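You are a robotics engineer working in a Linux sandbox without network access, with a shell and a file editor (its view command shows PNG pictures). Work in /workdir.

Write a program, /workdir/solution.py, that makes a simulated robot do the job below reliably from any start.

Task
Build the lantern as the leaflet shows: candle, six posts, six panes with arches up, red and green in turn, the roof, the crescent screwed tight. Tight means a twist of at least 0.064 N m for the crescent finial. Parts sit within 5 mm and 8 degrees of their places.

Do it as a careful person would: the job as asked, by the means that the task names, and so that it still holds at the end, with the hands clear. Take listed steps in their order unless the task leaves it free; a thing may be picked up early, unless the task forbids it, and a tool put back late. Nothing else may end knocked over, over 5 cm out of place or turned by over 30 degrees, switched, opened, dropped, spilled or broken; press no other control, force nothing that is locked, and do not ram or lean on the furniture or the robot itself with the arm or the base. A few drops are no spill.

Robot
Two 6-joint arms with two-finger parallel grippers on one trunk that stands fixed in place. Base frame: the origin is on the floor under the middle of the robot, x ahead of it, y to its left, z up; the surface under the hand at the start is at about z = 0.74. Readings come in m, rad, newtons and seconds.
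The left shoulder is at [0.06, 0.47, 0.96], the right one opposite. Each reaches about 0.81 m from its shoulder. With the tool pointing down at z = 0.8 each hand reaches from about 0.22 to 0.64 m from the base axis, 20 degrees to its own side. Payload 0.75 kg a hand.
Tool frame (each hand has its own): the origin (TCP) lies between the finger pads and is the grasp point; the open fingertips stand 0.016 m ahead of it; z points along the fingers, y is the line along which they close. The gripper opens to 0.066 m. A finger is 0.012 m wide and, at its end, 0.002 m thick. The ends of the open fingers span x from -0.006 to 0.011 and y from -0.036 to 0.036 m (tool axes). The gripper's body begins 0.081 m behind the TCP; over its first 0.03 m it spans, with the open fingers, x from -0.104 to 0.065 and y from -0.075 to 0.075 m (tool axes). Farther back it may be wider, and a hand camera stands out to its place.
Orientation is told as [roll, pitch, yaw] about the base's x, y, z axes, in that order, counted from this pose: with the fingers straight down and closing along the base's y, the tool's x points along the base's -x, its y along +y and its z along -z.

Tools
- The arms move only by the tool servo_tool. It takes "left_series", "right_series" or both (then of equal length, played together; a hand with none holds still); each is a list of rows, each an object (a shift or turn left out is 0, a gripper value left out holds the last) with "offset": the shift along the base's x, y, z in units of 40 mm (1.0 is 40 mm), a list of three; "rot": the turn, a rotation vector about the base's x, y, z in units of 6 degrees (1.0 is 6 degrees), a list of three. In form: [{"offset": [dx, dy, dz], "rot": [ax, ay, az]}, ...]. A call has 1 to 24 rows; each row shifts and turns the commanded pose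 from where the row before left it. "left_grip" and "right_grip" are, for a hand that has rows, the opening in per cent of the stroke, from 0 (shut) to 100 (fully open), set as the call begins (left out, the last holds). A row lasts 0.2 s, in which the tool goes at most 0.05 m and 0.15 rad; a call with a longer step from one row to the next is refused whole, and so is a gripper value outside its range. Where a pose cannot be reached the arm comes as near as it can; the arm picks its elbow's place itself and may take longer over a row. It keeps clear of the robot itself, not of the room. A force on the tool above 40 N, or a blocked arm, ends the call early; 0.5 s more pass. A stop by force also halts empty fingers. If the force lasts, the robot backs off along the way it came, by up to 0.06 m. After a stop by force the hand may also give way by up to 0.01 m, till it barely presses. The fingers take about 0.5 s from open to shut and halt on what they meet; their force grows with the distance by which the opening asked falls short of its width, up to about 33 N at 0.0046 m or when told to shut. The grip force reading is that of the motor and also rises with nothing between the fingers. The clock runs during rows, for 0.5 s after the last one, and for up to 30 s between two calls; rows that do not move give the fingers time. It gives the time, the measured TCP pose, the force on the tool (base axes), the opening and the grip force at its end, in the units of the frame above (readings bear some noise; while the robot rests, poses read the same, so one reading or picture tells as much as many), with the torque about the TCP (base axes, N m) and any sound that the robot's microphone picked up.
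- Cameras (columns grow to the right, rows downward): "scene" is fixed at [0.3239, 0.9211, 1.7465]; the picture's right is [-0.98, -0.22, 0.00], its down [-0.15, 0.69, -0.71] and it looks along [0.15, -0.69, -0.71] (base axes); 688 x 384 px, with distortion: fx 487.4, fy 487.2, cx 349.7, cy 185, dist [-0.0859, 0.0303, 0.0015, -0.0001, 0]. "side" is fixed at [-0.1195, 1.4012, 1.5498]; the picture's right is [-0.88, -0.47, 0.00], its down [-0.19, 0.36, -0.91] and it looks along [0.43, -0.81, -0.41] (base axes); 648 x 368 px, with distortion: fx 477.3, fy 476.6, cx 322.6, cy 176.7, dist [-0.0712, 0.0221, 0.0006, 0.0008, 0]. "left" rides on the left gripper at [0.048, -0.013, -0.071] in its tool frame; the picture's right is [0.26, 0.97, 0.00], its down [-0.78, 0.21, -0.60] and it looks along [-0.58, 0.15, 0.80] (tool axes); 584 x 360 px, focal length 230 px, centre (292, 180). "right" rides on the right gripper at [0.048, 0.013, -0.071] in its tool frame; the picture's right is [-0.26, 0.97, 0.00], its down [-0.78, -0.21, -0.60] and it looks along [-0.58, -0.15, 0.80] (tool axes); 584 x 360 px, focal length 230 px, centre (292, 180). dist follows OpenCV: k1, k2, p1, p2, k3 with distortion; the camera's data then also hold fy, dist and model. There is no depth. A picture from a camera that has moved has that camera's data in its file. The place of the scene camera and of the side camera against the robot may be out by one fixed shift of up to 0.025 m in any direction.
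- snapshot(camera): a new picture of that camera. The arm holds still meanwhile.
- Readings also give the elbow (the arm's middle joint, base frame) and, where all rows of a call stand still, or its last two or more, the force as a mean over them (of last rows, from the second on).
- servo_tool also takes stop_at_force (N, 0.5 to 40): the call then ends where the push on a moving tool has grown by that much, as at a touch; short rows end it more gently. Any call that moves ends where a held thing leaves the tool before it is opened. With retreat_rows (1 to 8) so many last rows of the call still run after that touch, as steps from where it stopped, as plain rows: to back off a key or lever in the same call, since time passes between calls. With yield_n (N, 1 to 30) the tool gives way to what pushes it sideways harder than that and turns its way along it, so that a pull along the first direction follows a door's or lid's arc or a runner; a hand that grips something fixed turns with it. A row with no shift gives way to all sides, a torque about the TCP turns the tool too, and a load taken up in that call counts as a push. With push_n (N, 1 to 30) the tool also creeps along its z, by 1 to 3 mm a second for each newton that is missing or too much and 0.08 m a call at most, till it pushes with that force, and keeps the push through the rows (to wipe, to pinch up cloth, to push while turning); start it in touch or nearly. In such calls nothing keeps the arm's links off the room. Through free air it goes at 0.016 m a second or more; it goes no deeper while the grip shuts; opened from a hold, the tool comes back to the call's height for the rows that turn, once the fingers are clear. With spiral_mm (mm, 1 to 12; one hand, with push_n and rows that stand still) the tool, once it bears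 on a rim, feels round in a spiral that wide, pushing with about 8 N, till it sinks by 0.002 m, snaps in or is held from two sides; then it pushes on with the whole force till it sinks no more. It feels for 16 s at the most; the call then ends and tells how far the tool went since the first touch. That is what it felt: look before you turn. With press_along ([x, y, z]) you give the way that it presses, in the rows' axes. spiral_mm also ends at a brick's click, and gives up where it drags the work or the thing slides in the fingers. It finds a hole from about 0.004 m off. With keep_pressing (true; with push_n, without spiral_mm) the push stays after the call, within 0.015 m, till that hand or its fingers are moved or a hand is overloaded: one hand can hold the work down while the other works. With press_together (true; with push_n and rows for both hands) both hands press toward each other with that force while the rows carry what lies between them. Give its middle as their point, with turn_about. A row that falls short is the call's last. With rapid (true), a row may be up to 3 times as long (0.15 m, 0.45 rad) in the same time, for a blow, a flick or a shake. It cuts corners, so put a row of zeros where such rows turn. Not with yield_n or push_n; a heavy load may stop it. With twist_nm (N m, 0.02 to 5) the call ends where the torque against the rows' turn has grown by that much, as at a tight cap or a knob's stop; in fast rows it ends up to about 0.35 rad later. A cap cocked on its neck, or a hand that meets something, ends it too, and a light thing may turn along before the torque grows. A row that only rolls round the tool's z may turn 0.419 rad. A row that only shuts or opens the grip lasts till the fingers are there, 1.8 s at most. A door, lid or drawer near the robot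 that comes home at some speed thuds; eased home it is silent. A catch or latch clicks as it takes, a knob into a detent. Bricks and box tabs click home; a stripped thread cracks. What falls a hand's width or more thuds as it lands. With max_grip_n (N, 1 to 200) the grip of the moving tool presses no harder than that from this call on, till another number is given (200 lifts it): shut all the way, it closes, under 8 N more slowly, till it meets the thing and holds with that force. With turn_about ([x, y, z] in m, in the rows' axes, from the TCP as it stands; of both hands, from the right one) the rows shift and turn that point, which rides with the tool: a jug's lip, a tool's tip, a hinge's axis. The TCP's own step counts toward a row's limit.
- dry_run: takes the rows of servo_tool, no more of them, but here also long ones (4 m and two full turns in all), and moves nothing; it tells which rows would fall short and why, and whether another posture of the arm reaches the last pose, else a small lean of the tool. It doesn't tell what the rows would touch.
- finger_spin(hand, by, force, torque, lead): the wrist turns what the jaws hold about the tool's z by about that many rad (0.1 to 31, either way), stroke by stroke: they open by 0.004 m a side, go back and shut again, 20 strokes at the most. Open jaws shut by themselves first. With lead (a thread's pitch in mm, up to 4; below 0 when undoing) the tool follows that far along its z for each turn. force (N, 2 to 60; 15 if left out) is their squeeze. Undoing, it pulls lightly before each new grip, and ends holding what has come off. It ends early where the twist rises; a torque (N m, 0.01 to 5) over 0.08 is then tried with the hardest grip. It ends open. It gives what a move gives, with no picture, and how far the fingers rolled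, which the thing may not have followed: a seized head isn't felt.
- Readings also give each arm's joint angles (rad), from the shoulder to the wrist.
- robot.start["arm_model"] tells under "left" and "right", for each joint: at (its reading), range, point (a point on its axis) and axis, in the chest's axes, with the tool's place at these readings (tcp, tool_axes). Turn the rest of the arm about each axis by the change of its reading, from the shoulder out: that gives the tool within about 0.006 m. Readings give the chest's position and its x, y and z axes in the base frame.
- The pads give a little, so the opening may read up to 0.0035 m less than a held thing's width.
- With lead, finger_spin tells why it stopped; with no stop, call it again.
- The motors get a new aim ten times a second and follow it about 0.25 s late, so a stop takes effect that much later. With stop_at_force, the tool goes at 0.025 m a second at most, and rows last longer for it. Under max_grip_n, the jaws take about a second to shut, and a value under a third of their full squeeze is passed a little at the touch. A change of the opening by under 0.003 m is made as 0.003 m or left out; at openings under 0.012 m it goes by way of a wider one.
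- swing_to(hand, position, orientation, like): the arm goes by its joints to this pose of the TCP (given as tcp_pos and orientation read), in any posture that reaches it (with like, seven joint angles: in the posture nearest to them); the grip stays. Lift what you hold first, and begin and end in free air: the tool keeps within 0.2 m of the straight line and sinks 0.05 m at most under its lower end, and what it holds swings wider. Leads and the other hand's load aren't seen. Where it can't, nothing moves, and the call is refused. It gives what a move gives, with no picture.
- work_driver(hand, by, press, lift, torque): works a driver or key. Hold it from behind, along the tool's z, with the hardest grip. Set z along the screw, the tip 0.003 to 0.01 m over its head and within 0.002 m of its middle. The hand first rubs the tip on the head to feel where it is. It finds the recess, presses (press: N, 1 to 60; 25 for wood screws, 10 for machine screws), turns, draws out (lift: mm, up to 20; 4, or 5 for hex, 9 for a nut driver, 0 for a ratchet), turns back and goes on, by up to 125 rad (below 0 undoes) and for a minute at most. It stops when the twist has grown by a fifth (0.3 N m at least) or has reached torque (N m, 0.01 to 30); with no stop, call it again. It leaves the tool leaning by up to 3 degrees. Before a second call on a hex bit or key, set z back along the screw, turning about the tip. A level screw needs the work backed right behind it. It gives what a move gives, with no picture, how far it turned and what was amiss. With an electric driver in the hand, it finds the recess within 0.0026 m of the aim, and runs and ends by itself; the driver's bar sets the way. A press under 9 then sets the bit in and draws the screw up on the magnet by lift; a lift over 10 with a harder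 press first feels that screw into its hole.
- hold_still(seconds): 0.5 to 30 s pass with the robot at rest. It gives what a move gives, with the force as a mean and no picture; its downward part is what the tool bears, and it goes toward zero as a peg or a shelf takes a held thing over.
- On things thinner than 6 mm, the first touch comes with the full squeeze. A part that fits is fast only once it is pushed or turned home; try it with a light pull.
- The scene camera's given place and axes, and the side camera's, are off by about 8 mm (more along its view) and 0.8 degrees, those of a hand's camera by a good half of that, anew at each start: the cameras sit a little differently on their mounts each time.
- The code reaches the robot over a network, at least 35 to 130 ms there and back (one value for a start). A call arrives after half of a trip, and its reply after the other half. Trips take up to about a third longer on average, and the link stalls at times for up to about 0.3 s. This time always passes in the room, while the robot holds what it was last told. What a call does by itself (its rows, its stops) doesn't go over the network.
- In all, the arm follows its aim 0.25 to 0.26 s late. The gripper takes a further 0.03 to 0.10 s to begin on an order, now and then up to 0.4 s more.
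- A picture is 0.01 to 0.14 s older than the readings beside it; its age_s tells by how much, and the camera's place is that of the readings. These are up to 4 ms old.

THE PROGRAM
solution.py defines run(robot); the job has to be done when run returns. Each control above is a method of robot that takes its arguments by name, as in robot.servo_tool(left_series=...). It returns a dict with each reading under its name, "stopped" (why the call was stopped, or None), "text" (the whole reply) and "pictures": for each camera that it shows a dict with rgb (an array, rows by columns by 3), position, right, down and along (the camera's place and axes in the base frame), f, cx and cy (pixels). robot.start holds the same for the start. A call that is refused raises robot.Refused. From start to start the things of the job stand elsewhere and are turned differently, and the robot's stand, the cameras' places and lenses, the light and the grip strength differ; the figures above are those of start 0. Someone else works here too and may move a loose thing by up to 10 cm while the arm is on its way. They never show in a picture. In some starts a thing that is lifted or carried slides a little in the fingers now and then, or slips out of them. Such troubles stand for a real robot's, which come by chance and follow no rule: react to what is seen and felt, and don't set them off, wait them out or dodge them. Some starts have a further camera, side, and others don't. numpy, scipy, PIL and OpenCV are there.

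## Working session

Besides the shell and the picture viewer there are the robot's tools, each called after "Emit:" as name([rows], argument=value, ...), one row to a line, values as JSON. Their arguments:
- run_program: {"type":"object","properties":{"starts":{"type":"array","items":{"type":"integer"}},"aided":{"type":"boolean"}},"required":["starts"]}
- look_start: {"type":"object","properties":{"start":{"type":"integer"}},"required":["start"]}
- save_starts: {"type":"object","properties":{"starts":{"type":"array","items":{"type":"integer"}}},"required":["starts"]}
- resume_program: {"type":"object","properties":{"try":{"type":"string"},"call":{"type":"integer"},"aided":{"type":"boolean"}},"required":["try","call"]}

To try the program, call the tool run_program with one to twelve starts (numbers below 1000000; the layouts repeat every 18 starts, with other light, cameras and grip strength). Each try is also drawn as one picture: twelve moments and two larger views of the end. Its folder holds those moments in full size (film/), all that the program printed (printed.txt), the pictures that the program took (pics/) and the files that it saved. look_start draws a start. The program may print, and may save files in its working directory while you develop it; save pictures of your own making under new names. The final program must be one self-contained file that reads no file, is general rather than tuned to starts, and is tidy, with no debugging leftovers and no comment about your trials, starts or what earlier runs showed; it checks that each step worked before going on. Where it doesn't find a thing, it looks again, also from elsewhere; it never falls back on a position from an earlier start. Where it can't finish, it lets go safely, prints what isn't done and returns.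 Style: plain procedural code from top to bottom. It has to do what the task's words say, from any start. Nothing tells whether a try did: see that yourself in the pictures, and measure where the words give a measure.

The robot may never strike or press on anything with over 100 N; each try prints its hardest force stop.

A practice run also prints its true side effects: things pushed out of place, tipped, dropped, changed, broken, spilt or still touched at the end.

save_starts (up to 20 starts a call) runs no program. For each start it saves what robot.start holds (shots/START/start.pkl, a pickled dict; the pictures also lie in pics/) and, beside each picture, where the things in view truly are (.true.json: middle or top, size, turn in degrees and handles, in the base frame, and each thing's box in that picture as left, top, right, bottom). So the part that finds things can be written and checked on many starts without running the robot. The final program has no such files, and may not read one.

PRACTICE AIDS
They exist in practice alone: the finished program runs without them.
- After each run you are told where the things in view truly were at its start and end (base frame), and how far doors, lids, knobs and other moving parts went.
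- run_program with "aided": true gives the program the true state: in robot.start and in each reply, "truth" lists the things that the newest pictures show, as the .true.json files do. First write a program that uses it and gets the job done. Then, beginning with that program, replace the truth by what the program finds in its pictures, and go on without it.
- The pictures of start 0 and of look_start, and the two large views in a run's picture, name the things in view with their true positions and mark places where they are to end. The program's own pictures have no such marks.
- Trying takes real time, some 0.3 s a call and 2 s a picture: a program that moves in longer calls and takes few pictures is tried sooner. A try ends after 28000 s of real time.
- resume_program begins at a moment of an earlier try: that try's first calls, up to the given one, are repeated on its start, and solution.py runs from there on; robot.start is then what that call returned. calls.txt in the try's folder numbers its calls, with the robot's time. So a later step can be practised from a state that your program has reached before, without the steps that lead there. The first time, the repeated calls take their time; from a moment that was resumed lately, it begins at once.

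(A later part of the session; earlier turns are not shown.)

```bash
cd /workdir; cat runs/003_start7/printed.txt | head -12; cat > dev/sheet.py <<'E'
import sys,pickle,cv2,numpy as np
def sheet(ims,out,cols=3,scale=1,labels=None):
    H=max(i.shape[0] for i in ims); W=max(i.shape[1] for i in ims)
    L=[]
    for k,i in enumerate(ims):
        c=np.zeros((H,W,3),np.uint8); c[:i.shape[0],:i.shape[1]]=i
        if scale!=1: c=cv2.resize(c,None,fx=scale,fy=scale,interpolation=cv2.INTER_CUBIC if scale>1 else cv2.INTER_AREA)
        cv2.putText(c,str(labels[k] if labels else k),(4,18),0,0.55,(255,0,0),2); L.append(c)
    while len(L)%cols: L.append(np.zeros_like(L[0]))
    cv2.imwrite(out,np.vstack([np.hstack(L[i:i+cols]) for i in range(0,len(L),cols)])[...,::-1])
if __name__=='__main__':
    log=pickle.load(open(sys.argv[1]+'/log.pkl','rb'))
    idx=eval(sys.argv[2]); cols=int(sys.argv[3]); sc=float(sys.argv[4])
    sheet([log[i]['pic']['rgb'] for i in idx],'/workdir/tmp/a.png',cols,sc,[f"{i} {log[i]['tag']}" for i in idx])
E
python3 dev/sheet.py runs/003_start7 "[1,2,3,8,9,10,15,16,20]" 3 1.1
```

```text
right cmd [ 0.3  -0.3   1.05] err mm [-1.4  2.3  0.9] deg [-0.1163  0.8592  0.0014] F [8.0, 6.9, 5.3] w 0.066 q [0.625, -0.199, 0.0, 1.82, 0.002, 1.543, 0.621]
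left cmd [0.426  0.0445 0.9456] err mm [-1.9801  3.0962  2.3937] deg [-0.3695  0.851  -0.2092] F [-6.6, 7.0, -0.1] w 0.066 q [0.853, 0.56, 0.0, 1.148, 0.019, 1.178, -0.016]
left cmd [0.436  0.0329 0.8771] err mm [1.4407 0.9983 7.8397] deg [-0.7684  0.5708 -0.4116] F [0.8, -2.3, 4.0] w 0.066 q [0.85, 0.578, 0.0, 1.381, 0.033, 0.745, -0.035]
left cmd [0.453  0.0131 0.8365] err mm [-1.6877  3.5959  4.8007] deg [-0.6118  0.849  -0.4029] F [-2.5, 3.4, 3.3] w 0.066 q [0.852, 0.679, 0.0, 1.384, 0.044, 0.559, -0.044]
left cmd [0.4385 0.0251 0.8331] err mm [-1.7645  4.3895  2.1466] deg [-0.926   0.8819 -0.2592] F [-8.4, 7.8, 0.3] w 0.066 q [0.855, 0.752, 0.0, 1.196, 0.028, 0.932, -0.021]
left cmd [0.4241 0.0467 0.8533] err mm [ -5.2286   3.6437 -14.8107] deg [ 1.0693  1.8482 -1.0665] F [6.9, -8.9, -5.0] w 0.066 q [0.853, 0.522, 0.0, 1.756, 0.124, 0.204, -0.134]
left cmd [0.4048 0.0691 0.9633] err mm [ -3.4182   1.793  -17.8441] deg [ 0.5981  2.3796 -0.1725] F [1.3, 0.4, -5.2] w 0.066 q [0.853, 0.408, 0.0, 1.421, 0.031, 1.0, -0.019]
left cmd [0.4365 0.0663 0.94  ] err mm [-4.8188  2.4046  3.1647] deg [ 1.2454  2.2742 -0.2342] F [-7.6, 7.6, -0.1] w 0.066 q [0.812, 0.438, 0.0, 1.4, 0.044, 0.913, -1.641]
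left cmd [0.4355 0.0393 0.9493] err mm [-0.8316  2.8893  2.7251] deg [2.1494 0.8781 0.5974] F [-9.8, 10.6, -2.6] w 0.066 q [0.857, 0.503, 0.0, 1.262, -0.017, 0.977, -2.958]
left cmd [0.4412 0.0279 0.8804] err mm [-1.978   0.5005  4.5844] deg [1.7004 0.6467 0.3376] F [2.2, -0.5, 3.9] w 0.066 q [0.866, 0.613, 0.0, 1.307, -0.021, 0.817, -2.948]
left cmd [0.4452 0.0197 0.8312] err mm [-1.8111  3.7513  6.1696] deg [1.8436 0.825  0.2784] F [0.0, -0.5, 4.0] w 0.066 q [0.866, 0.703, 0.0, 1.312, -0.023, 0.721, -2.944]
left cmd [0.4378 0.0276 0.8099] err mm [-3.9396  4.5734 -6.7676] deg [2.7043 1.2313 0.3509] F [6.5, -7.2, -1.1] w 0.066 q [0.871, 0.656, 0.0, 1.639, -0.112, 0.199, -2.854]
```

View /workdir/tmp/a.png

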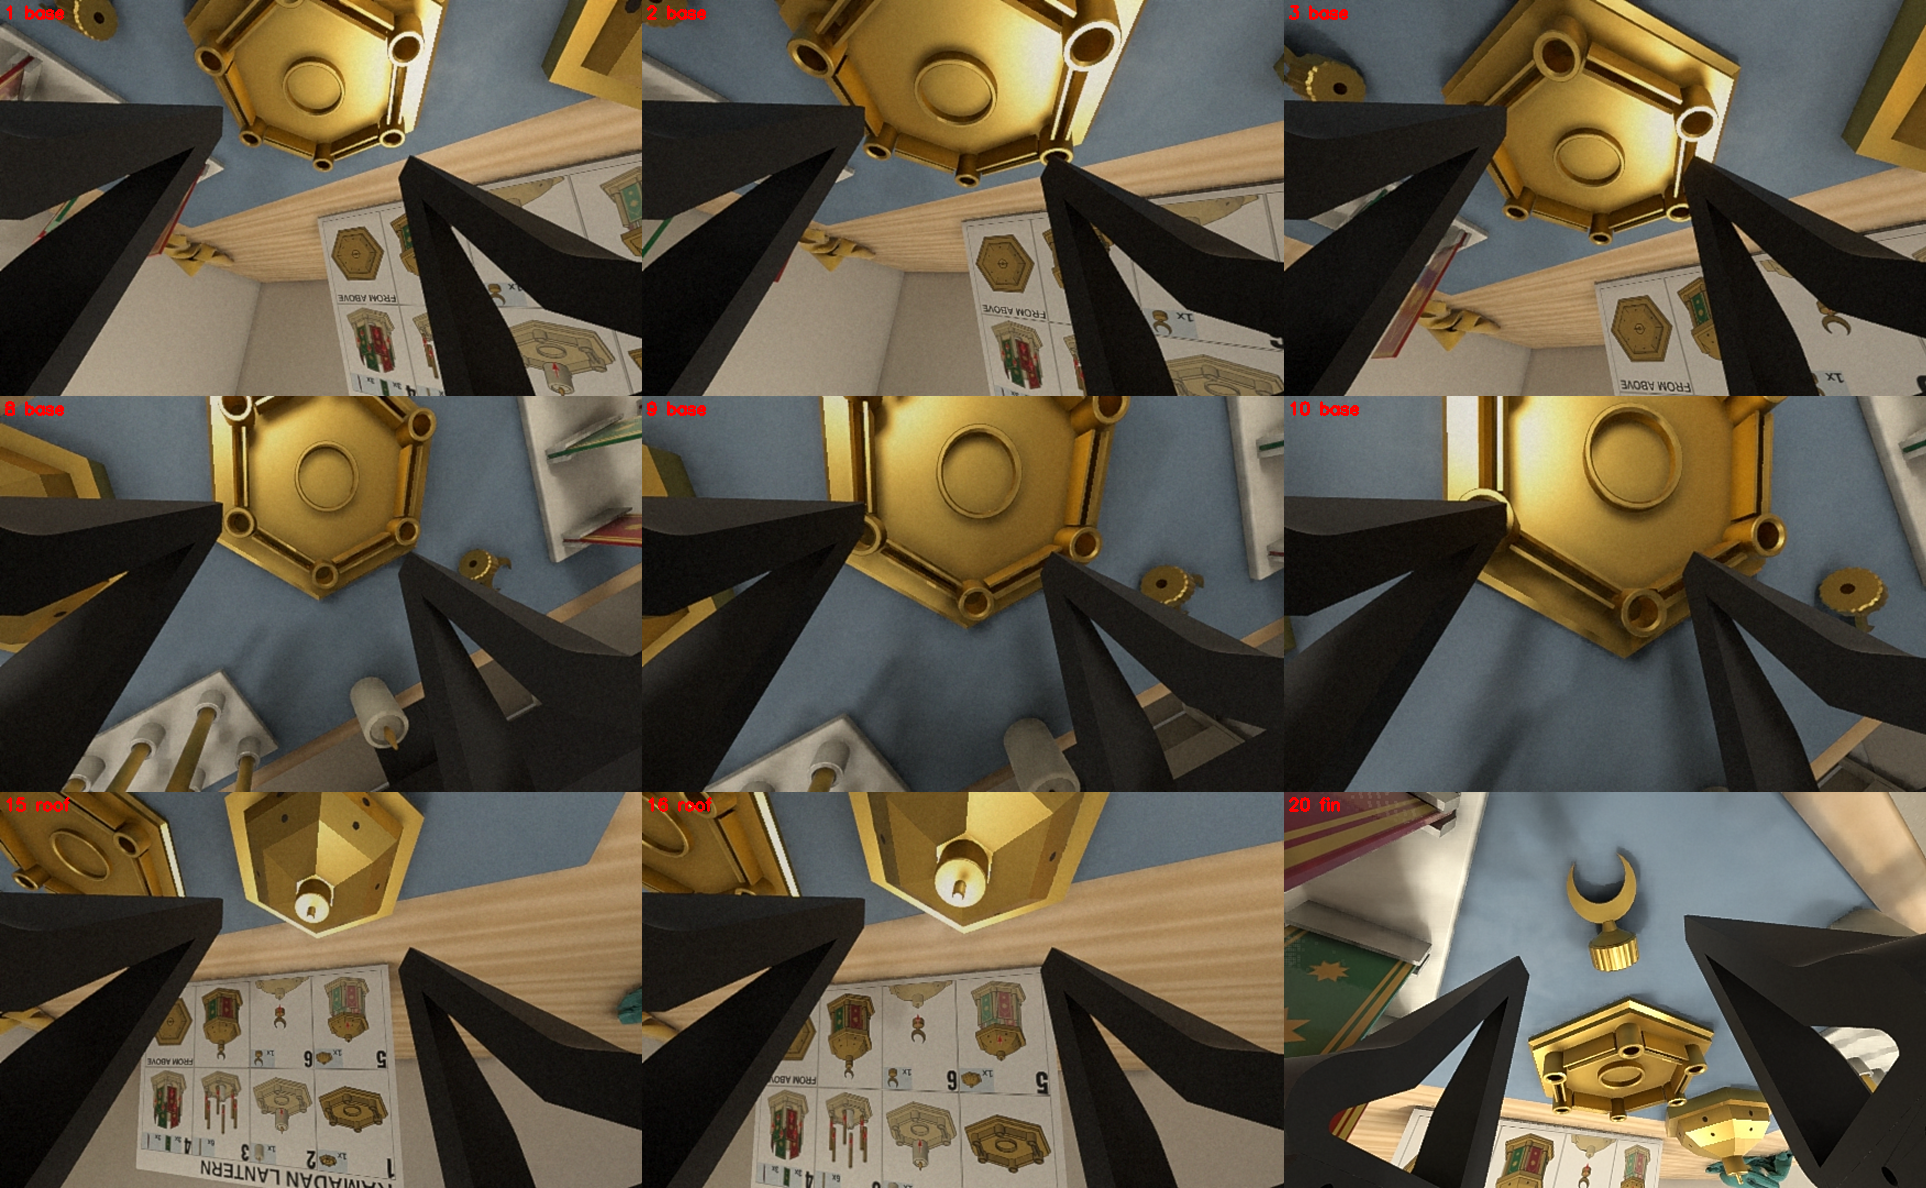

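```bash
cd /workdir; python3 - <<'E'
import pickle,cv2,numpy as np,sys
sys.path.insert(0,'dev'); from sheet import sheet
log=pickle.load(open('runs/003_start7/log.pkl','rb'))
def z(i,x0,y0,w,h,s): return cv2.resize(log[i]['pic']['rgb'][y0:y0+h,x0:x0+w],None,fx=s,fy=s,interpolation=cv2.INTER_CUBIC)
sheet([z(20,205,170,200,140,4.5),z(3,140,0,300,210,3),z(20,225,40,130,130,4.8),z(21,215,80,200,140,4.5)],'tmp/a.png',2)
E
```

```text
(no output)
```

View /workdir/tmp/a.png

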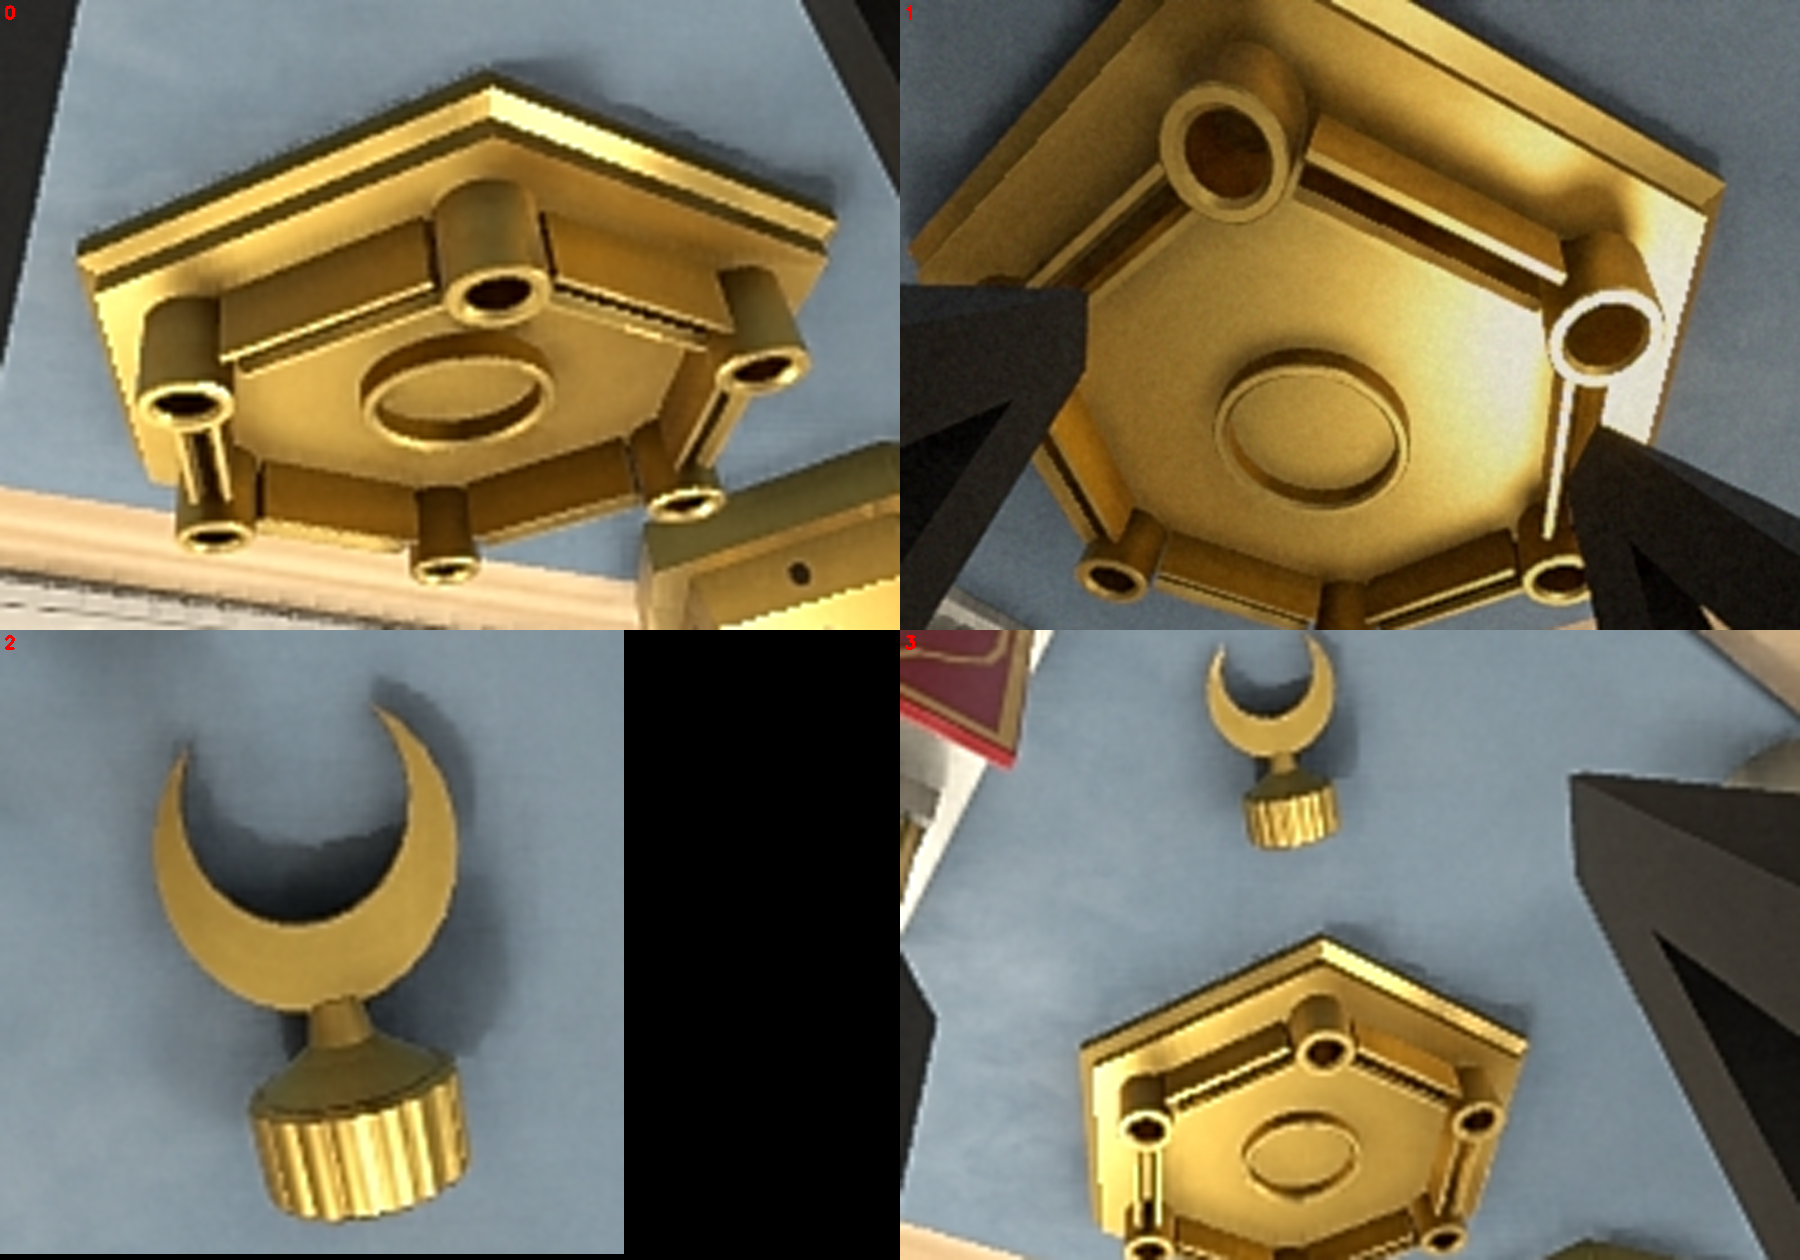

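```bash
cd /workdir; cat > dev/vis.py <<'E'
import numpy as np, cv2
from scipy.spatial.transform import Rotation as Rot
np.set_printoptions(precision=4,suppress=True,linewidth=200)
def rotv(v): return cv2.Rodrigues(np.asarray(v,float))[0]
def vrot(R): return Rot.from_matrix(R).as_rotvec()
def TT(p=(0,0,0),R=None):
    T=np.eye(4); T[:3,3]=p
    if R is not None: T[:3,:3]=R
    return T
def inv(T): return TT(-T[:3,:3].T@T[:3,3],T[:3,:3].T)
def app(T,P): return P@T[:3,:3].T+T[:3,3]
def ex6(v): return TT(v[:3],rotv(v[3:]))
def lg6(T): return np.r_[T[:3,3],vrot(T[:3,:3])]
def flat(x,y,z,yaw): return TT((x,y,z),rotv((0,0,yaw)))
def campose(p):
    R=np.array([p['right'],p['down'],p['along']]).T
    u,_,vt=np.linalg.svd(R)
    return TT(p['position'],u@vt)
def proj(p,Pc):
    z=np.maximum(Pc[...,2],1e-3); x=Pc[...,0]/z; y=Pc[...,1]/z
    if p.get('dist') is not None:
        k1,k2,p1,p2,k3=p['dist']; r2=np.minimum(x*x+y*y,1.5); g=1+k1*r2+k2*r2**2+k3*r2**3
        x,y=x*g+2*p1*x*y+p2*(r2+2*x*x),y*g+p1*(r2+2*y*y)+2*p2*x*y
    return np.stack([p['f']*x+p['cx']+OFF,p.get('fy',p['f'])*y+p['cy']+OFF],-1)
OFF=-0.5
# ---- models
def new(): return dict(P=[],T=[],sol=[],rev=[],tag=[])
def seg(m,a,b,n=None,tag=0):
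    a=np.array(a,float); b=np.array(b,float); L=np.linalg.norm(b-a)
    n=n or max(2,int(L/0.004))
    t=(np.arange(n)+.5)/n
    m['P']+=list(a+t[:,None]*(b-a)); m['T']+=[(b-a)/L]*n; m['tag']+=[tag]*n
def circ(m,c,r,n=24,tag=0):
    a=(np.arange(n)+.5)*2*np.pi/n
    m['P']+=list(np.array(c)+r*np.c_[np.cos(a),np.sin(a),0*a]); m['T']+=list(np.c_[-np.sin(a),np.cos(a),0*a]); m['tag']+=[tag]*n
def ngon(r,z,n=6,c=(0,0),a0=0):
    a=a0+np.arange(n)*2*np.pi/n
    return np.c_[c[0]+r*np.cos(a),c[1]+r*np.sin(a),np.full(n,z)]
def loop(m,V,n=None,tag=0):
    for i in range(len(V)): seg(m,V[i],V[(i+1)%len(V)],n,tag)
def solid(m,lo,hi):
    """convex frustum between two counter-clockwise polygons"""
    n=np.cross(np.roll(lo,-1,0)-lo,hi-lo); 
    up=np.cross(lo[1]-lo[0],lo[2]-lo[1]); n=np.vstack([n,up,-up]); n/=np.linalg.norm(n,axis=1)[:,None]
    m['sol'].append(np.c_[n,(n*np.vstack([lo,hi[0],lo[0]])).sum(1)])
def cyl(m,c,r0,z0,z1,r1=None,n=4,tag=0):
    r1=r0 if r1 is None else r1
    m['rev'].append((c[0],c[1],r0,z0,r1,z1,n,tag)); solid(m,ngon(r0,z0,16,c),ngon(r1,z1,16,c))
def done(m):
    for k in('P','T'): m[k]=np.array(m[k]).reshape(-1,3)
    m['tag']=np.array(m['tag'],int)
    return m
def points(m,eye):
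    P=[m['P']];T=[m['T']];G=[m['tag']]
    for cx,cy,r0,z0,r1,z1,n,tag in m['rev']:
        d=eye[:2]-(cx,cy); D=np.hypot(*d); a=np.arctan2(d[1],d[0])
        c=(r0+(r1-r0)*(eye[2]-z0)/(z1-z0))/max(D,1e-6)
        for s in(-1,1):
            b=a+s*np.arccos(np.clip(c,-1,1)); u=np.array([np.cos(b),np.sin(b),0])
            A=np.array([cx,cy,z0])+r0*u; B=np.array([cx,cy,z1])+r1*u
            t=(np.arange(n)+.5)/n
            P.append(A+t[:,None]*(B-A)); T.append(np.tile((B-A)/np.linalg.norm(B-A),(n,1))); G.append(np.full(n,tag if abs(c)<.95 else -1))
    return np.vstack(P),np.vstack(T),np.concatenate(G)
def hidden(m,P,eye,pad=-0.00025):
    H=np.zeros(len(P),bool)
    for S in m['sol']:
        a=P@S[:,:3].T-S[:,3]-pad; b=(eye@S[:,:3].T-S[:,3]-pad)-a
        with np.errstate(all='ignore'): t=-a/b
        lo=np.where(b<0,t,0).max(1); hi=np.where(b>0,t,1).min(1)
        H|=np.maximum(lo,0)<np.minimum(hi,1)
    return H
def prep(rgb):
    return cv2.GaussianBlur(np.sqrt(rgb.astype(np.float32)/255),(0,0),0.5)
def sample(img,U):
    sh=U.shape[:-1]; U=U.reshape(sh[0],-1,2).astype(np.float32)
    return cv2.remap(img,U[...,0],U[...,1],cv2.INTER_CUBIC,borderMode=cv2.BORDER_REPLICATE).reshape(sh+img.shape[2:])
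def profiles(img,u,n,k,step=.5):
    s=np.arange(-k-step,k+step*1.01,step); t=np.c_[-n[:,1],n[:,0]]
    U=u[:,None,None]+s[None,:,None,None]*n[:,None,None]+np.array([-1,0,1.])[None,None,:,None]*t[:,None,None]
    V=sample(img,U).mean(2)
    return s[1:-1],np.linalg.norm(V[:,2:]-V[:,:-2],axis=2)/(2*step)
def nearest_peak(s,g,sig,thr=.025):
    pk=(g[:,1:-1]>=g[:,:-2])&(g[:,1:-1]>g[:,2:])&(g[:,1:-1]>thr)
    sc=np.where(pk,np.minimum(g[:,1:-1],.25)**.5*np.exp(-.5*(s[1:-1]/sig)**2),0)
    j=sc.argmax(1)+1; i=np.arange(len(g)); a,b,c=g[i,j-1],g[i,j],g[i,j+1]
    d=s[j]+(s[1]-s[0])*.5*(a-c)/np.minimum(a-2*b+c,-1e-9)
    return np.where(sc.max(1)>0,d,0),np.where(sc.max(1)>0,b,0)
def fingermask(rgb):
    m=(cv2.GaussianBlur(rgb,(0,0),1).max(2)<62)&(np.ptp(cv2.GaussianBlur(rgb,(0,0),1),axis=2)<16)
    m=cv2.morphologyEx(m.astype(np.uint8),cv2.MORPH_OPEN,np.ones((7,7),np.uint8))
    return cv2.dilate(m,np.ones((9,9),np.uint8))>0
def view(pic,m,Tco,mask=None,others=()):
    eye=inv(Tco)[:3,3]; P,T,G=points(m,eye)
    Pc=app(Tco,P); u=proj(pic,Pc); t=proj(pic,app(Tco,P+1e-4*T))-u; L=np.linalg.norm(t,axis=1)
    n=np.c_[-t[:,1],t[:,0]]/np.maximum(L,1e-9)[:,None]
    H,W=pic['rgb'].shape[:2]
    ok=(G>=0)&(Pc[:,2]>.02)&(u[:,0]>3)&(u[:,0]<W-4)&(u[:,1]>3)&(u[:,1]<H-4)&(L*Pc[:,2]/pic['f']>2.5e-5)
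    if mask is not None: ok[ok]=~mask[u[ok,1].round().astype(int),u[ok,0].round().astype(int)]
    ok[ok]=~hidden(m,P[ok],eye)
    for m2,T2 in others: ok[ok]=~hidden(m2,app(inv(T2),Pc[ok]),inv(T2)[:3,3],0.001)
    i=np.flatnonzero(ok)
    return i,P[i],u[i],n[i],G[i]
def jac(pic,Pc,n):
    x,y,z=Pc.T; f=pic['f']
    g=np.c_[n[:,0]*f/z,n[:,1]*f/z,-(n[:,0]*x+n[:,1]*y)*f/z**2]
    return np.c_[g,np.cross(Pc,g)]
def coarse(pic,img,m,Tco,mask,rng=30):
    """best picture shift"""
    g=cv2.GaussianBlur(img,(0,0),1.0); gx=cv2.Sobel(g,cv2.CV_32F,1,0); gy=cv2.Sobel(g,cv2.CV_32F,0,1)
    i,P,u,n,G=view(pic,m,Tco)
    S=np.zeros((2*rng+1,)*2,np.float32); ang=(np.round(np.arctan2(n[:,1],n[:,0])/np.pi*8).astype(int))%8
    for a in range(8):
        e=np.linalg.norm(gx*np.cos(a*np.pi/8)+gy*np.sin(a*np.pi/8),axis=2); o=np.linalg.norm(-gx*np.sin(a*np.pi/8)+gy*np.cos(a*np.pi/8),axis=2)
        e=np.clip(e-.7*o,0,.4)*(~mask); e=np.pad(cv2.GaussianBlur(e.astype(np.float32),(0,0),1.0),rng)
        for x,y in u[ang==a].round().astype(int): S+=e[y:y+2*rng+1,x:x+2*rng+1]
    y,x=np.unravel_index(S.argmax(),S.shape); d=np.array([x-rng,y-rng])
    c=u.mean(0); a=np.r_[(c-(pic['cx'],pic['cy']))/pic['f'],1]; b=np.r_[(c+d-(pic['cx'],pic['cy']))/pic['f'],1]
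    return TT(R=rotv(np.cross(a,b)/np.linalg.norm(a)/np.linalg.norm(b)))@Tco
def track(pic,img,m,Tco,mask,sigs=(4,3,2,2,1.5,1,1,.8,.8),prior=(.01,.05)):
    T0=Tco
    for sg in sigs:
        i,P,u,n,G=view(pic,m,Tco,mask)
        s,g=profiles(img,u,n,np.ceil(2.5*sg)); d,st=nearest_peak(s,g,sg)
        J=jac(pic,app(Tco,P),n); x=np.zeros(6); W0=np.diag(np.repeat(prior,3)**-2.); e0=lg6(Tco@inv(T0))
        for _ in range(5):
            w=np.minimum(st,.1)*10/(1+((d-J@x)/(.6*sg))**2)**2/4
            x=np.linalg.solve(J.T@(w[:,None]*J)+W0,J.T@(w*d)-W0@e0)
        Tco=ex6(x)@Tco
    return Tco,dict(i=i,d=d-J@x,w=w,n=n,u=u,G=G,H=J.T@(w[:,None]*J),st=st,q=u+d[:,None]*n)
def draw(pic,items,s=3,box=None,mask=None):
    im=cv2.resize(pic['rgb'],None,fx=s,fy=s,interpolation=cv2.INTER_CUBIC); A=[]
    for m,Tco in items:
        i,P,u,n,G=view(pic,m,Tco,mask)
        for a,b in zip(u,n):
            c=(a+.5)*s-.5; t=np.array([-b[1],b[0]])*1.5
            cv2.line(im,tuple(((c-t)*16).astype(int)),tuple(((c+t)*16).astype(int)),(255,0,255),1,cv2.LINE_AA,4)
        A.append(u)
    if box is None and A and len(np.vstack(A)):
        u=np.vstack(A); box=np.r_[np.maximum(u.min(0)-8,0),u.max(0)+8]
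    if box is not None:
        b=(np.array(box)*s).astype(int); im=im[b[1]:b[3],b[0]:b[2]]
    return im
def base_model(Rb=.094,h1=.003,R2=.090,h2=.007,h3=.010,Rs=.068,ro=.0098,ri=.0072,g=.0022,t=.0022,L=.023,hw=.024,r1=.020,r2=.0225,hr=.016):
    m=new()
    lv=[(Rb,0),(Rb,h1),(R2,h2),(R2,h3)]
    for k,(r,z) in enumerate(lv): loop(m,ngon(r,z),16,k)
    for a,b in zip(lv,lv[1:]): solid(m,ngon(*a),ngon(*b))
    for k,c in enumerate(ngon(Rs,0)):
        circ(m,(c[0],c[1],.032),ro,20,4); circ(m,(c[0],c[1],.032),ri,16,5); cyl(m,c,ro,h3,.032,tag=6); circ(m,(c[0],c[1],h3),ro,12,7)
        F=flat(0,0,0,np.pi/6+k*np.pi/3); a=Rs*np.cos(np.pi/6)
        for s in(-1,1):
            x0,x1=sorted([a+s*g,a+s*(g+t)])
            lo=app(F,np.array([[x0,-L,h3],[x1,-L,h3],[x1,L,h3],[x0,L,h3]])); hi=lo+(0,0,hw-h3); solid(m,lo,hi)
            for x,z,tag in((a+s*g,hw,8),(a+s*(g+t),hw,9),(a+s*(g+t),h3,10)): seg(m,*app(F,np.array([[x,-L,z],[x,L,z]])),8,tag)
    circ(m,(0,0,hr),r1,32,11); circ(m,(0,0,hr),r2,32,12)
    return done(m)
E
cat > dev/t1.py <<'E'
from vis import *; import pickle,time; from sheet import sheet
log=pickle.load(open('/workdir/runs/003_start7/log.pkl','rb'))
m=base_model(); W=flat(.472,-.009,.752,np.radians(-90)); ims=[]
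for i in [3,8,20,21]:
    pic=log[i]['pic']; img=prep(pic['rgb']); mask=fingermask(pic['rgb']); t=time.time()
    T0=inv(campose(pic))@W; T=coarse(pic,img,m,T0,mask); T,r=track(pic,img,m,T,mask)
    print(i,lg6(T0@inv(T)),len(r['d']),np.median(abs(r['d'])),time.time()-t)
    ims.append(draw(pic,[(m,T)],3.5 if i<20 else 5,mask=mask))
sheet(ims,'/workdir/tmp/a.png',2)
E
cd dev; python3 t1.py
```

```text
3 [0.0033 0.0028 0.0035 0.0119 0.0007 0.0234] 617 0.46388005218929385 0.1971292495727539
8 [ 0.001   0.0022  0.0031 -0.0215 -0.0312  0.0038] 578 0.49928215377476953 0.18886542320251465
20 [ 0.0021  0.0035 -0.0031  0.0119 -0.0612  0.0761] 735 0.46798376346669773 0.18872404098510742
21 [-0.0002  0.0029 -0.0044  0.0149 -0.0328  0.0771] 800 0.3821205272772068 0.19545507431030273
```

View /workdir/tmp/a.png

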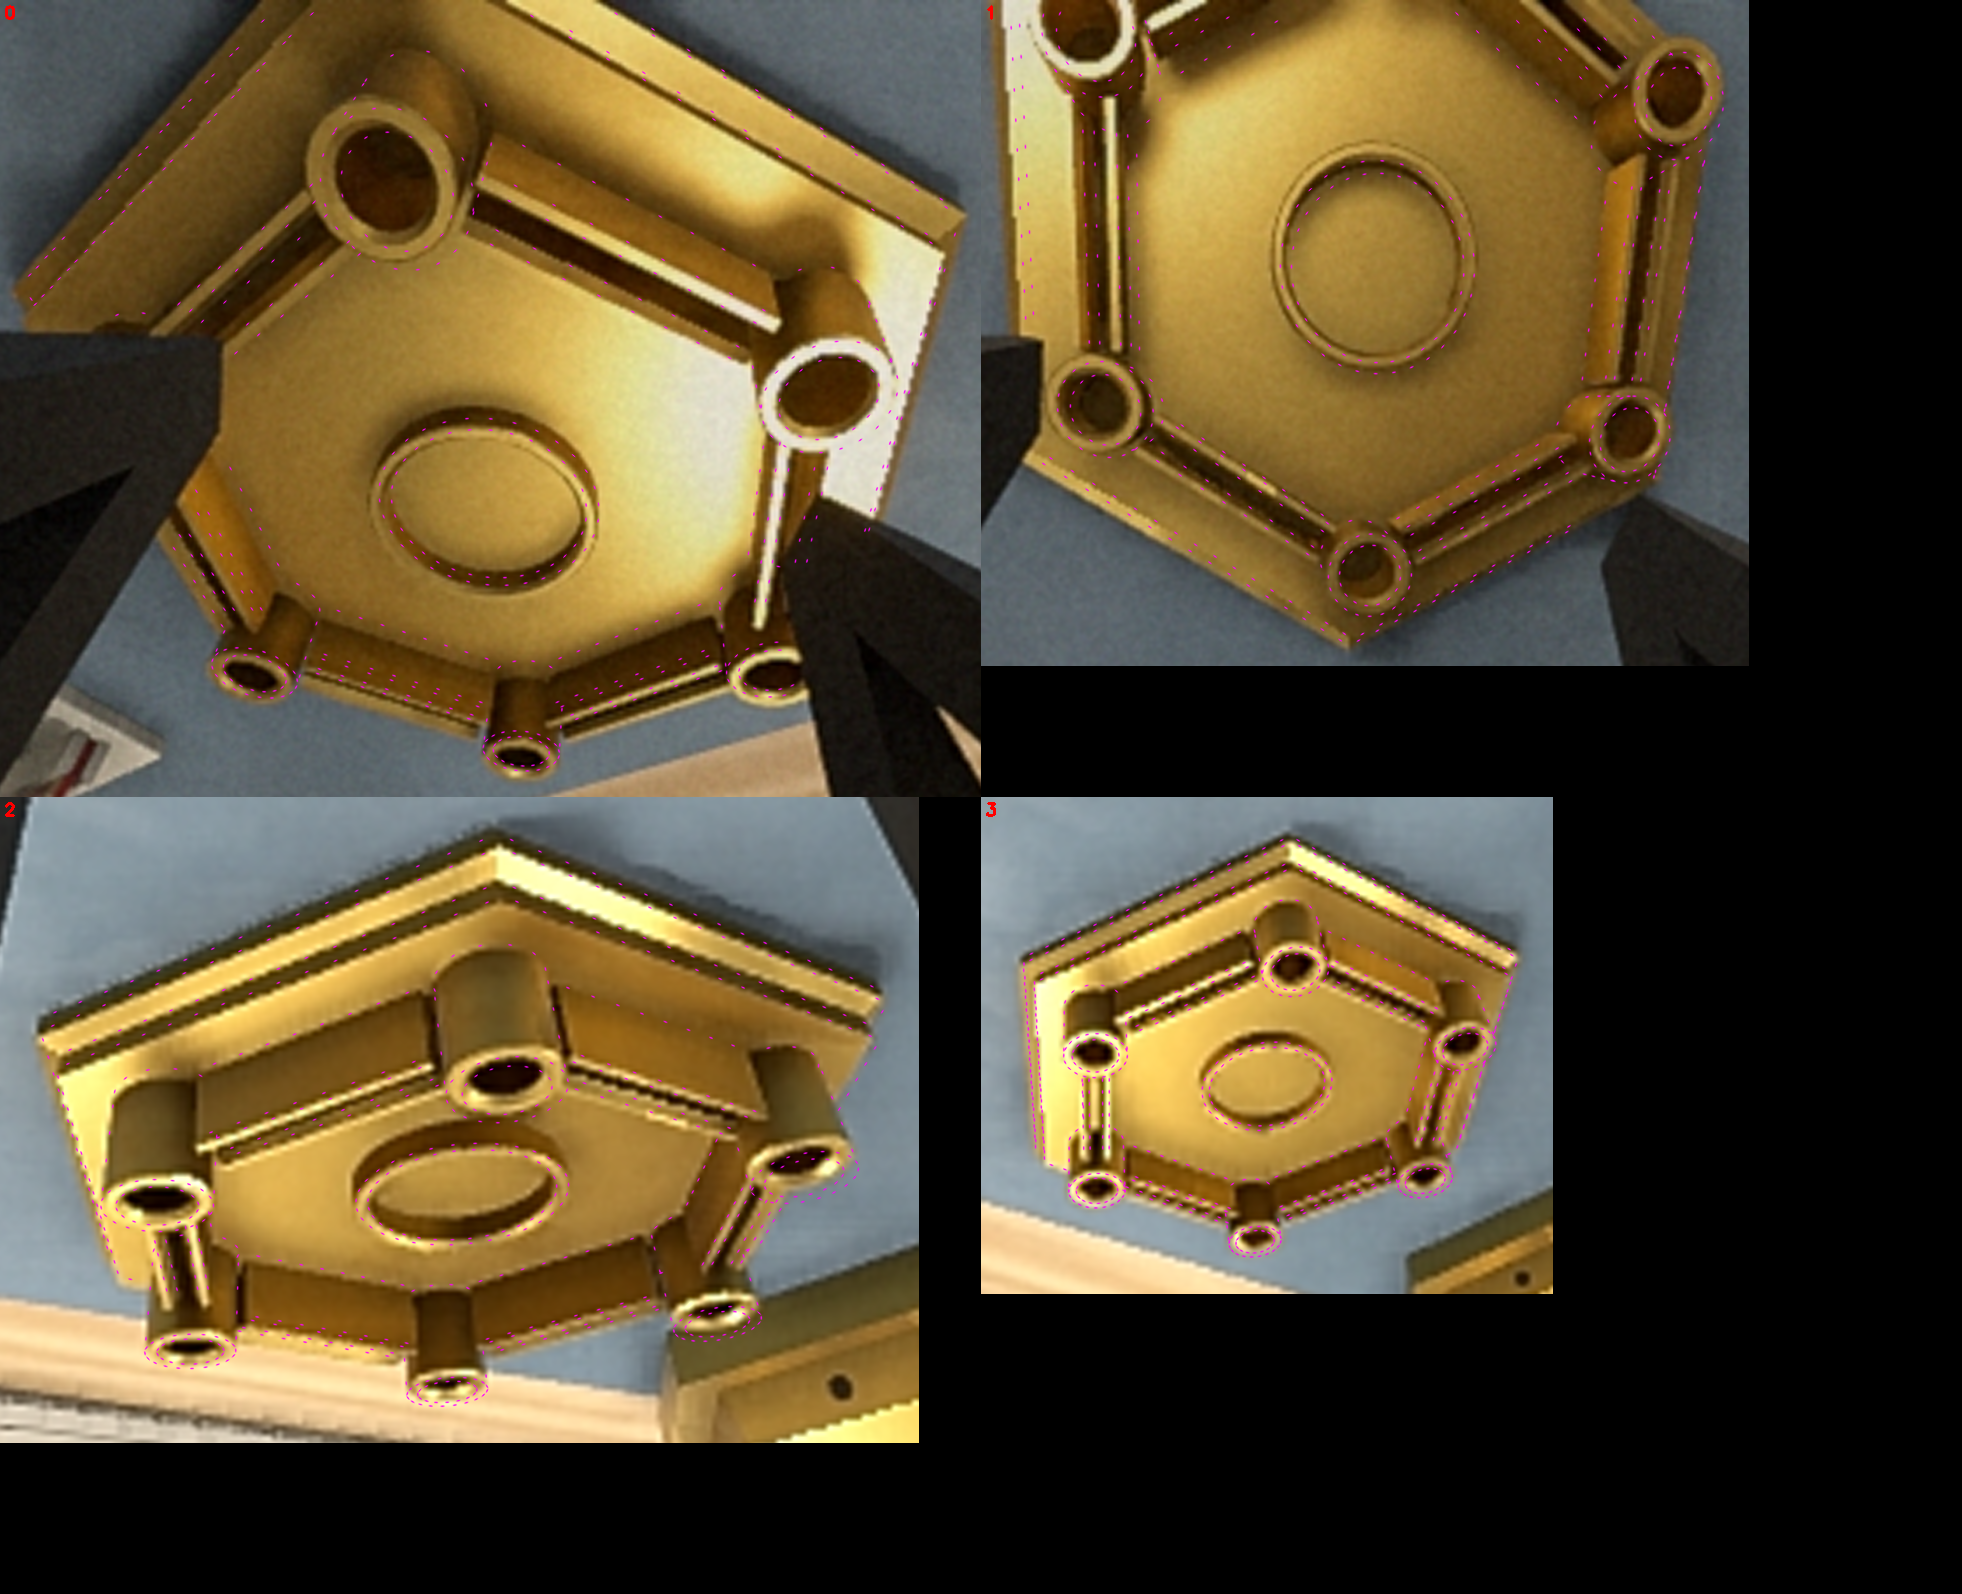

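```bash
cd /workdir/dev; cat > shape.py <<'E'
from vis import *; import inspect
def defaults(f): return {k:v.default for k,v in inspect.signature(f).parameters.items()}
def fitshape(build,par,free,views,sigs=(2,2,1.5,1.5,1,1,1,.8,.8,.8),intr=(),prior=(.01,.05),verbose=True,ps=.003):
    """views: dicts with pic,img,mask,T ; shared intrinsics offsets optional"""
    par=dict(par); nf=len(free); ni=len(intr); I={k:0. for k in intr}
    def pp(pic,I):
        p=dict(pic)
        for k,v in I.items():
            if k=='k1': p['dist']=[v/300,0,0,0,0]
            else: p[k]=pic[k]+v
        return p
    for v in views: v.setdefault('T0',v['T'])
    for sg in sigs:
        m=build(**par); ms=[build(**{**par,k:par[k]+1e-5}) for k in free]
        N=nf+ni+6*len(views); D=[]
        for a,v in enumerate(views):
            pic=pp(v['pic'],I);T=v['T']; i,P,u,n,G=view(pic,m,T,v['mask'],v.get('others',()))
            if len(i)<5: continue
            s,g=profiles(v['img'],u,n,np.ceil(2.5*sg)); d,st=nearest_peak(s,g,sg)
            eye=inv(T)[:3,3]; J=np.zeros((len(i),N))
            for k,m2 in enumerate(ms): J[:,k]=((proj(pic,app(T,points(m2,eye)[0][i]))-u)*n).sum(1)/1e-5
            for k,nm in enumerate(intr): J[:,nf+k]=((proj(pp(v['pic'],{**I,nm:I[nm]+.01}),app(T,P))-u)*n).sum(1)/.01
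            J[:,nf+ni+6*a:nf+ni+6*a+6]=jac(pic,app(T,P),n); D.append((J,d,st,G))
        J,d,st,G=[np.concatenate(x) for x in zip(*D)]
        W0=np.r_[np.full(nf,ps**-2),np.full(ni,.01),np.tile(np.repeat(prior,3)**-2.,len(views))]
        e0=np.r_[np.zeros(nf+ni),np.concatenate([lg6(v['T']@inv(v['T0'])) for v in views])]
        x=np.zeros(N)
        for _ in range(4):
            w=np.minimum(st,.1)*10/(1+((d-J@x)/(.6*sg))**2)**2
            x=np.linalg.solve(J.T@(w[:,None]*J)+np.diag(W0),J.T@(w*d)-W0*e0)
        for k,nm in enumerate(free): par[nm]+=x[k]
        for k,nm in enumerate(intr): I[nm]+=x[nf+k]
        for a,v in enumerate(views): v['T']=ex6(x[nf+ni+6*a:nf+ni+6*a+6])@v['T']
    r=d-J@x
    if verbose:
        print({k:round(float(par[k])*1e3,2) for k in free},I)
        print(' '.join(f'[{t}] n{(G==t).sum()} {np.median(abs(r[(G==t)&(st>0)])) if ((G==t)&(st>0)).any() else 0:.2f} s{np.median(st[G==t]):.2f}' for t in np.unique(G)))
    return par
def mkview(pic,T): return dict(pic=pic,img=prep(pic['rgb']),mask=fingermask(pic['rgb']),T=T)
E
cat > t2.py <<'E'
from shape import *; import pickle,time; from sheet import sheet
log=pickle.load(open('/workdir/runs/003_start7/log.pkl','rb'))
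par=defaults(base_model); par.update(R2=.088,h1=.004,h2=.008,h3=.012,ri=.0065,ro=.0095,hw=.026)
m=base_model(**par); W=flat(.472,-.009,.752,np.radians(-90)); V=[]
for i in list(range(14))+[18,19,20,21]:
    pic=log[i]['pic']; v=mkview(pic,inv(campose(pic))@W)
    T=coarse(pic,v['img'],m,v['T'],v['mask']); v['T'],r=track(pic,v['img'],m,T,v['mask']); V.append(v)
free=[k for k in par if k not in('Rb','L')]
par=fitshape(base_model,par,free,V)
par=fitshape(base_model,par,free,V)
m=base_model(**par)
sheet([draw(V[i]['pic'],[(m,V[i]['T'])],s,mask=V[i]['mask']) for i,s in((2,3),(10,3),(16,5),(4,3))],'/workdir/tmp/a.png',2)
par=fitshape(base_model,par,free,V,intr=('f','cx','cy','k1'))
E
python3 t2.py
```

```text
{'h1': 4.86, 'R2': 89.1, 'h2': 7.85, 'h3': 12.47, 'Rs': 67.94, 'ro': 9.51, 'ri': 5.85, 'g': 1.64, 't': 2.79, 'hw': 26.1, 'r1': 21.2, 'r2': 21.2, 'hr': 16.06} {}
[0] n292 0.33 s0.19 [1] n869 0.16 s0.10 [2] n374 0.16 s0.31 [3] n1081 0.27 s0.13 [4] n1870 0.32 s0.16 [5] n1504 0.37 s0.40 [6] n638 0.38 s0.17 [7] n474 0.34 s0.13 [8] n1534 0.35 s0.30 [9] n1536 0.42 s0.23 [10] n767 0.26 s0.12 [11] n576 0.34 s0.26 [12] n576 0.34 s0.26
{'h1': 4.83, 'R2': 89.11, 'h2': 7.85, 'h3': 12.46, 'Rs': 67.96, 'ro': 9.52, 'ri': 5.86, 'g': 1.66, 't': 2.71, 'hw': 26.05, 'r1': 21.26, 'r2': 21.26, 'hr': 16.16} {}
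[0] n307 0.30 s0.19 [1] n866 0.16 s0.10 [2] n373 0.16 s0.32 [3] n1079 0.27 s0.13 [4] n1868 0.32 s0.16 [5] n1506 0.35 s0.40 [6] n641 0.36 s0.18 [7] n475 0.34 s0.13 [8] n1532 0.35 s0.30 [9] n1533 0.42 s0.24 [10] n765 0.27 s0.12 [11] n576 0.33 s0.26 [12] n576 0.33 s0.26
{'h1': 4.88, 'R2': 89.16, 'h2': 7.95, 'h3': 12.38, 'Rs': 67.86, 'ro': 9.48, 'ri': 5.93, 'g': 1.72, 't': 2.61, 'hw': 25.93, 'r1': 21.11, 'r2': 21.11, 'hr': 16.3} {'f': np.float64(1.3391463130959265), 'cx': np.float64(0.514617653561933), 'cy': np.float64(2.8160103427907726), 'k1': np.float64(-2.679811559868853)}
[0] n289 0.31 s0.19 [1] n866 0.17 s0.10 [2] n356 0.19 s0.33 [3] n1080 0.23 s0.13 [4] n1865 0.30 s0.16 [5] n1501 0.33 s0.40 [6] n641 0.38 s0.18 [7] n488 0.32 s0.15 [8] n1524 0.33 s0.31 [9] n1529 0.40 s0.25 [10] n766 0.30 s0.13 [11] n576 0.32 s0.27 [12] n576 0.32 s0.27
```

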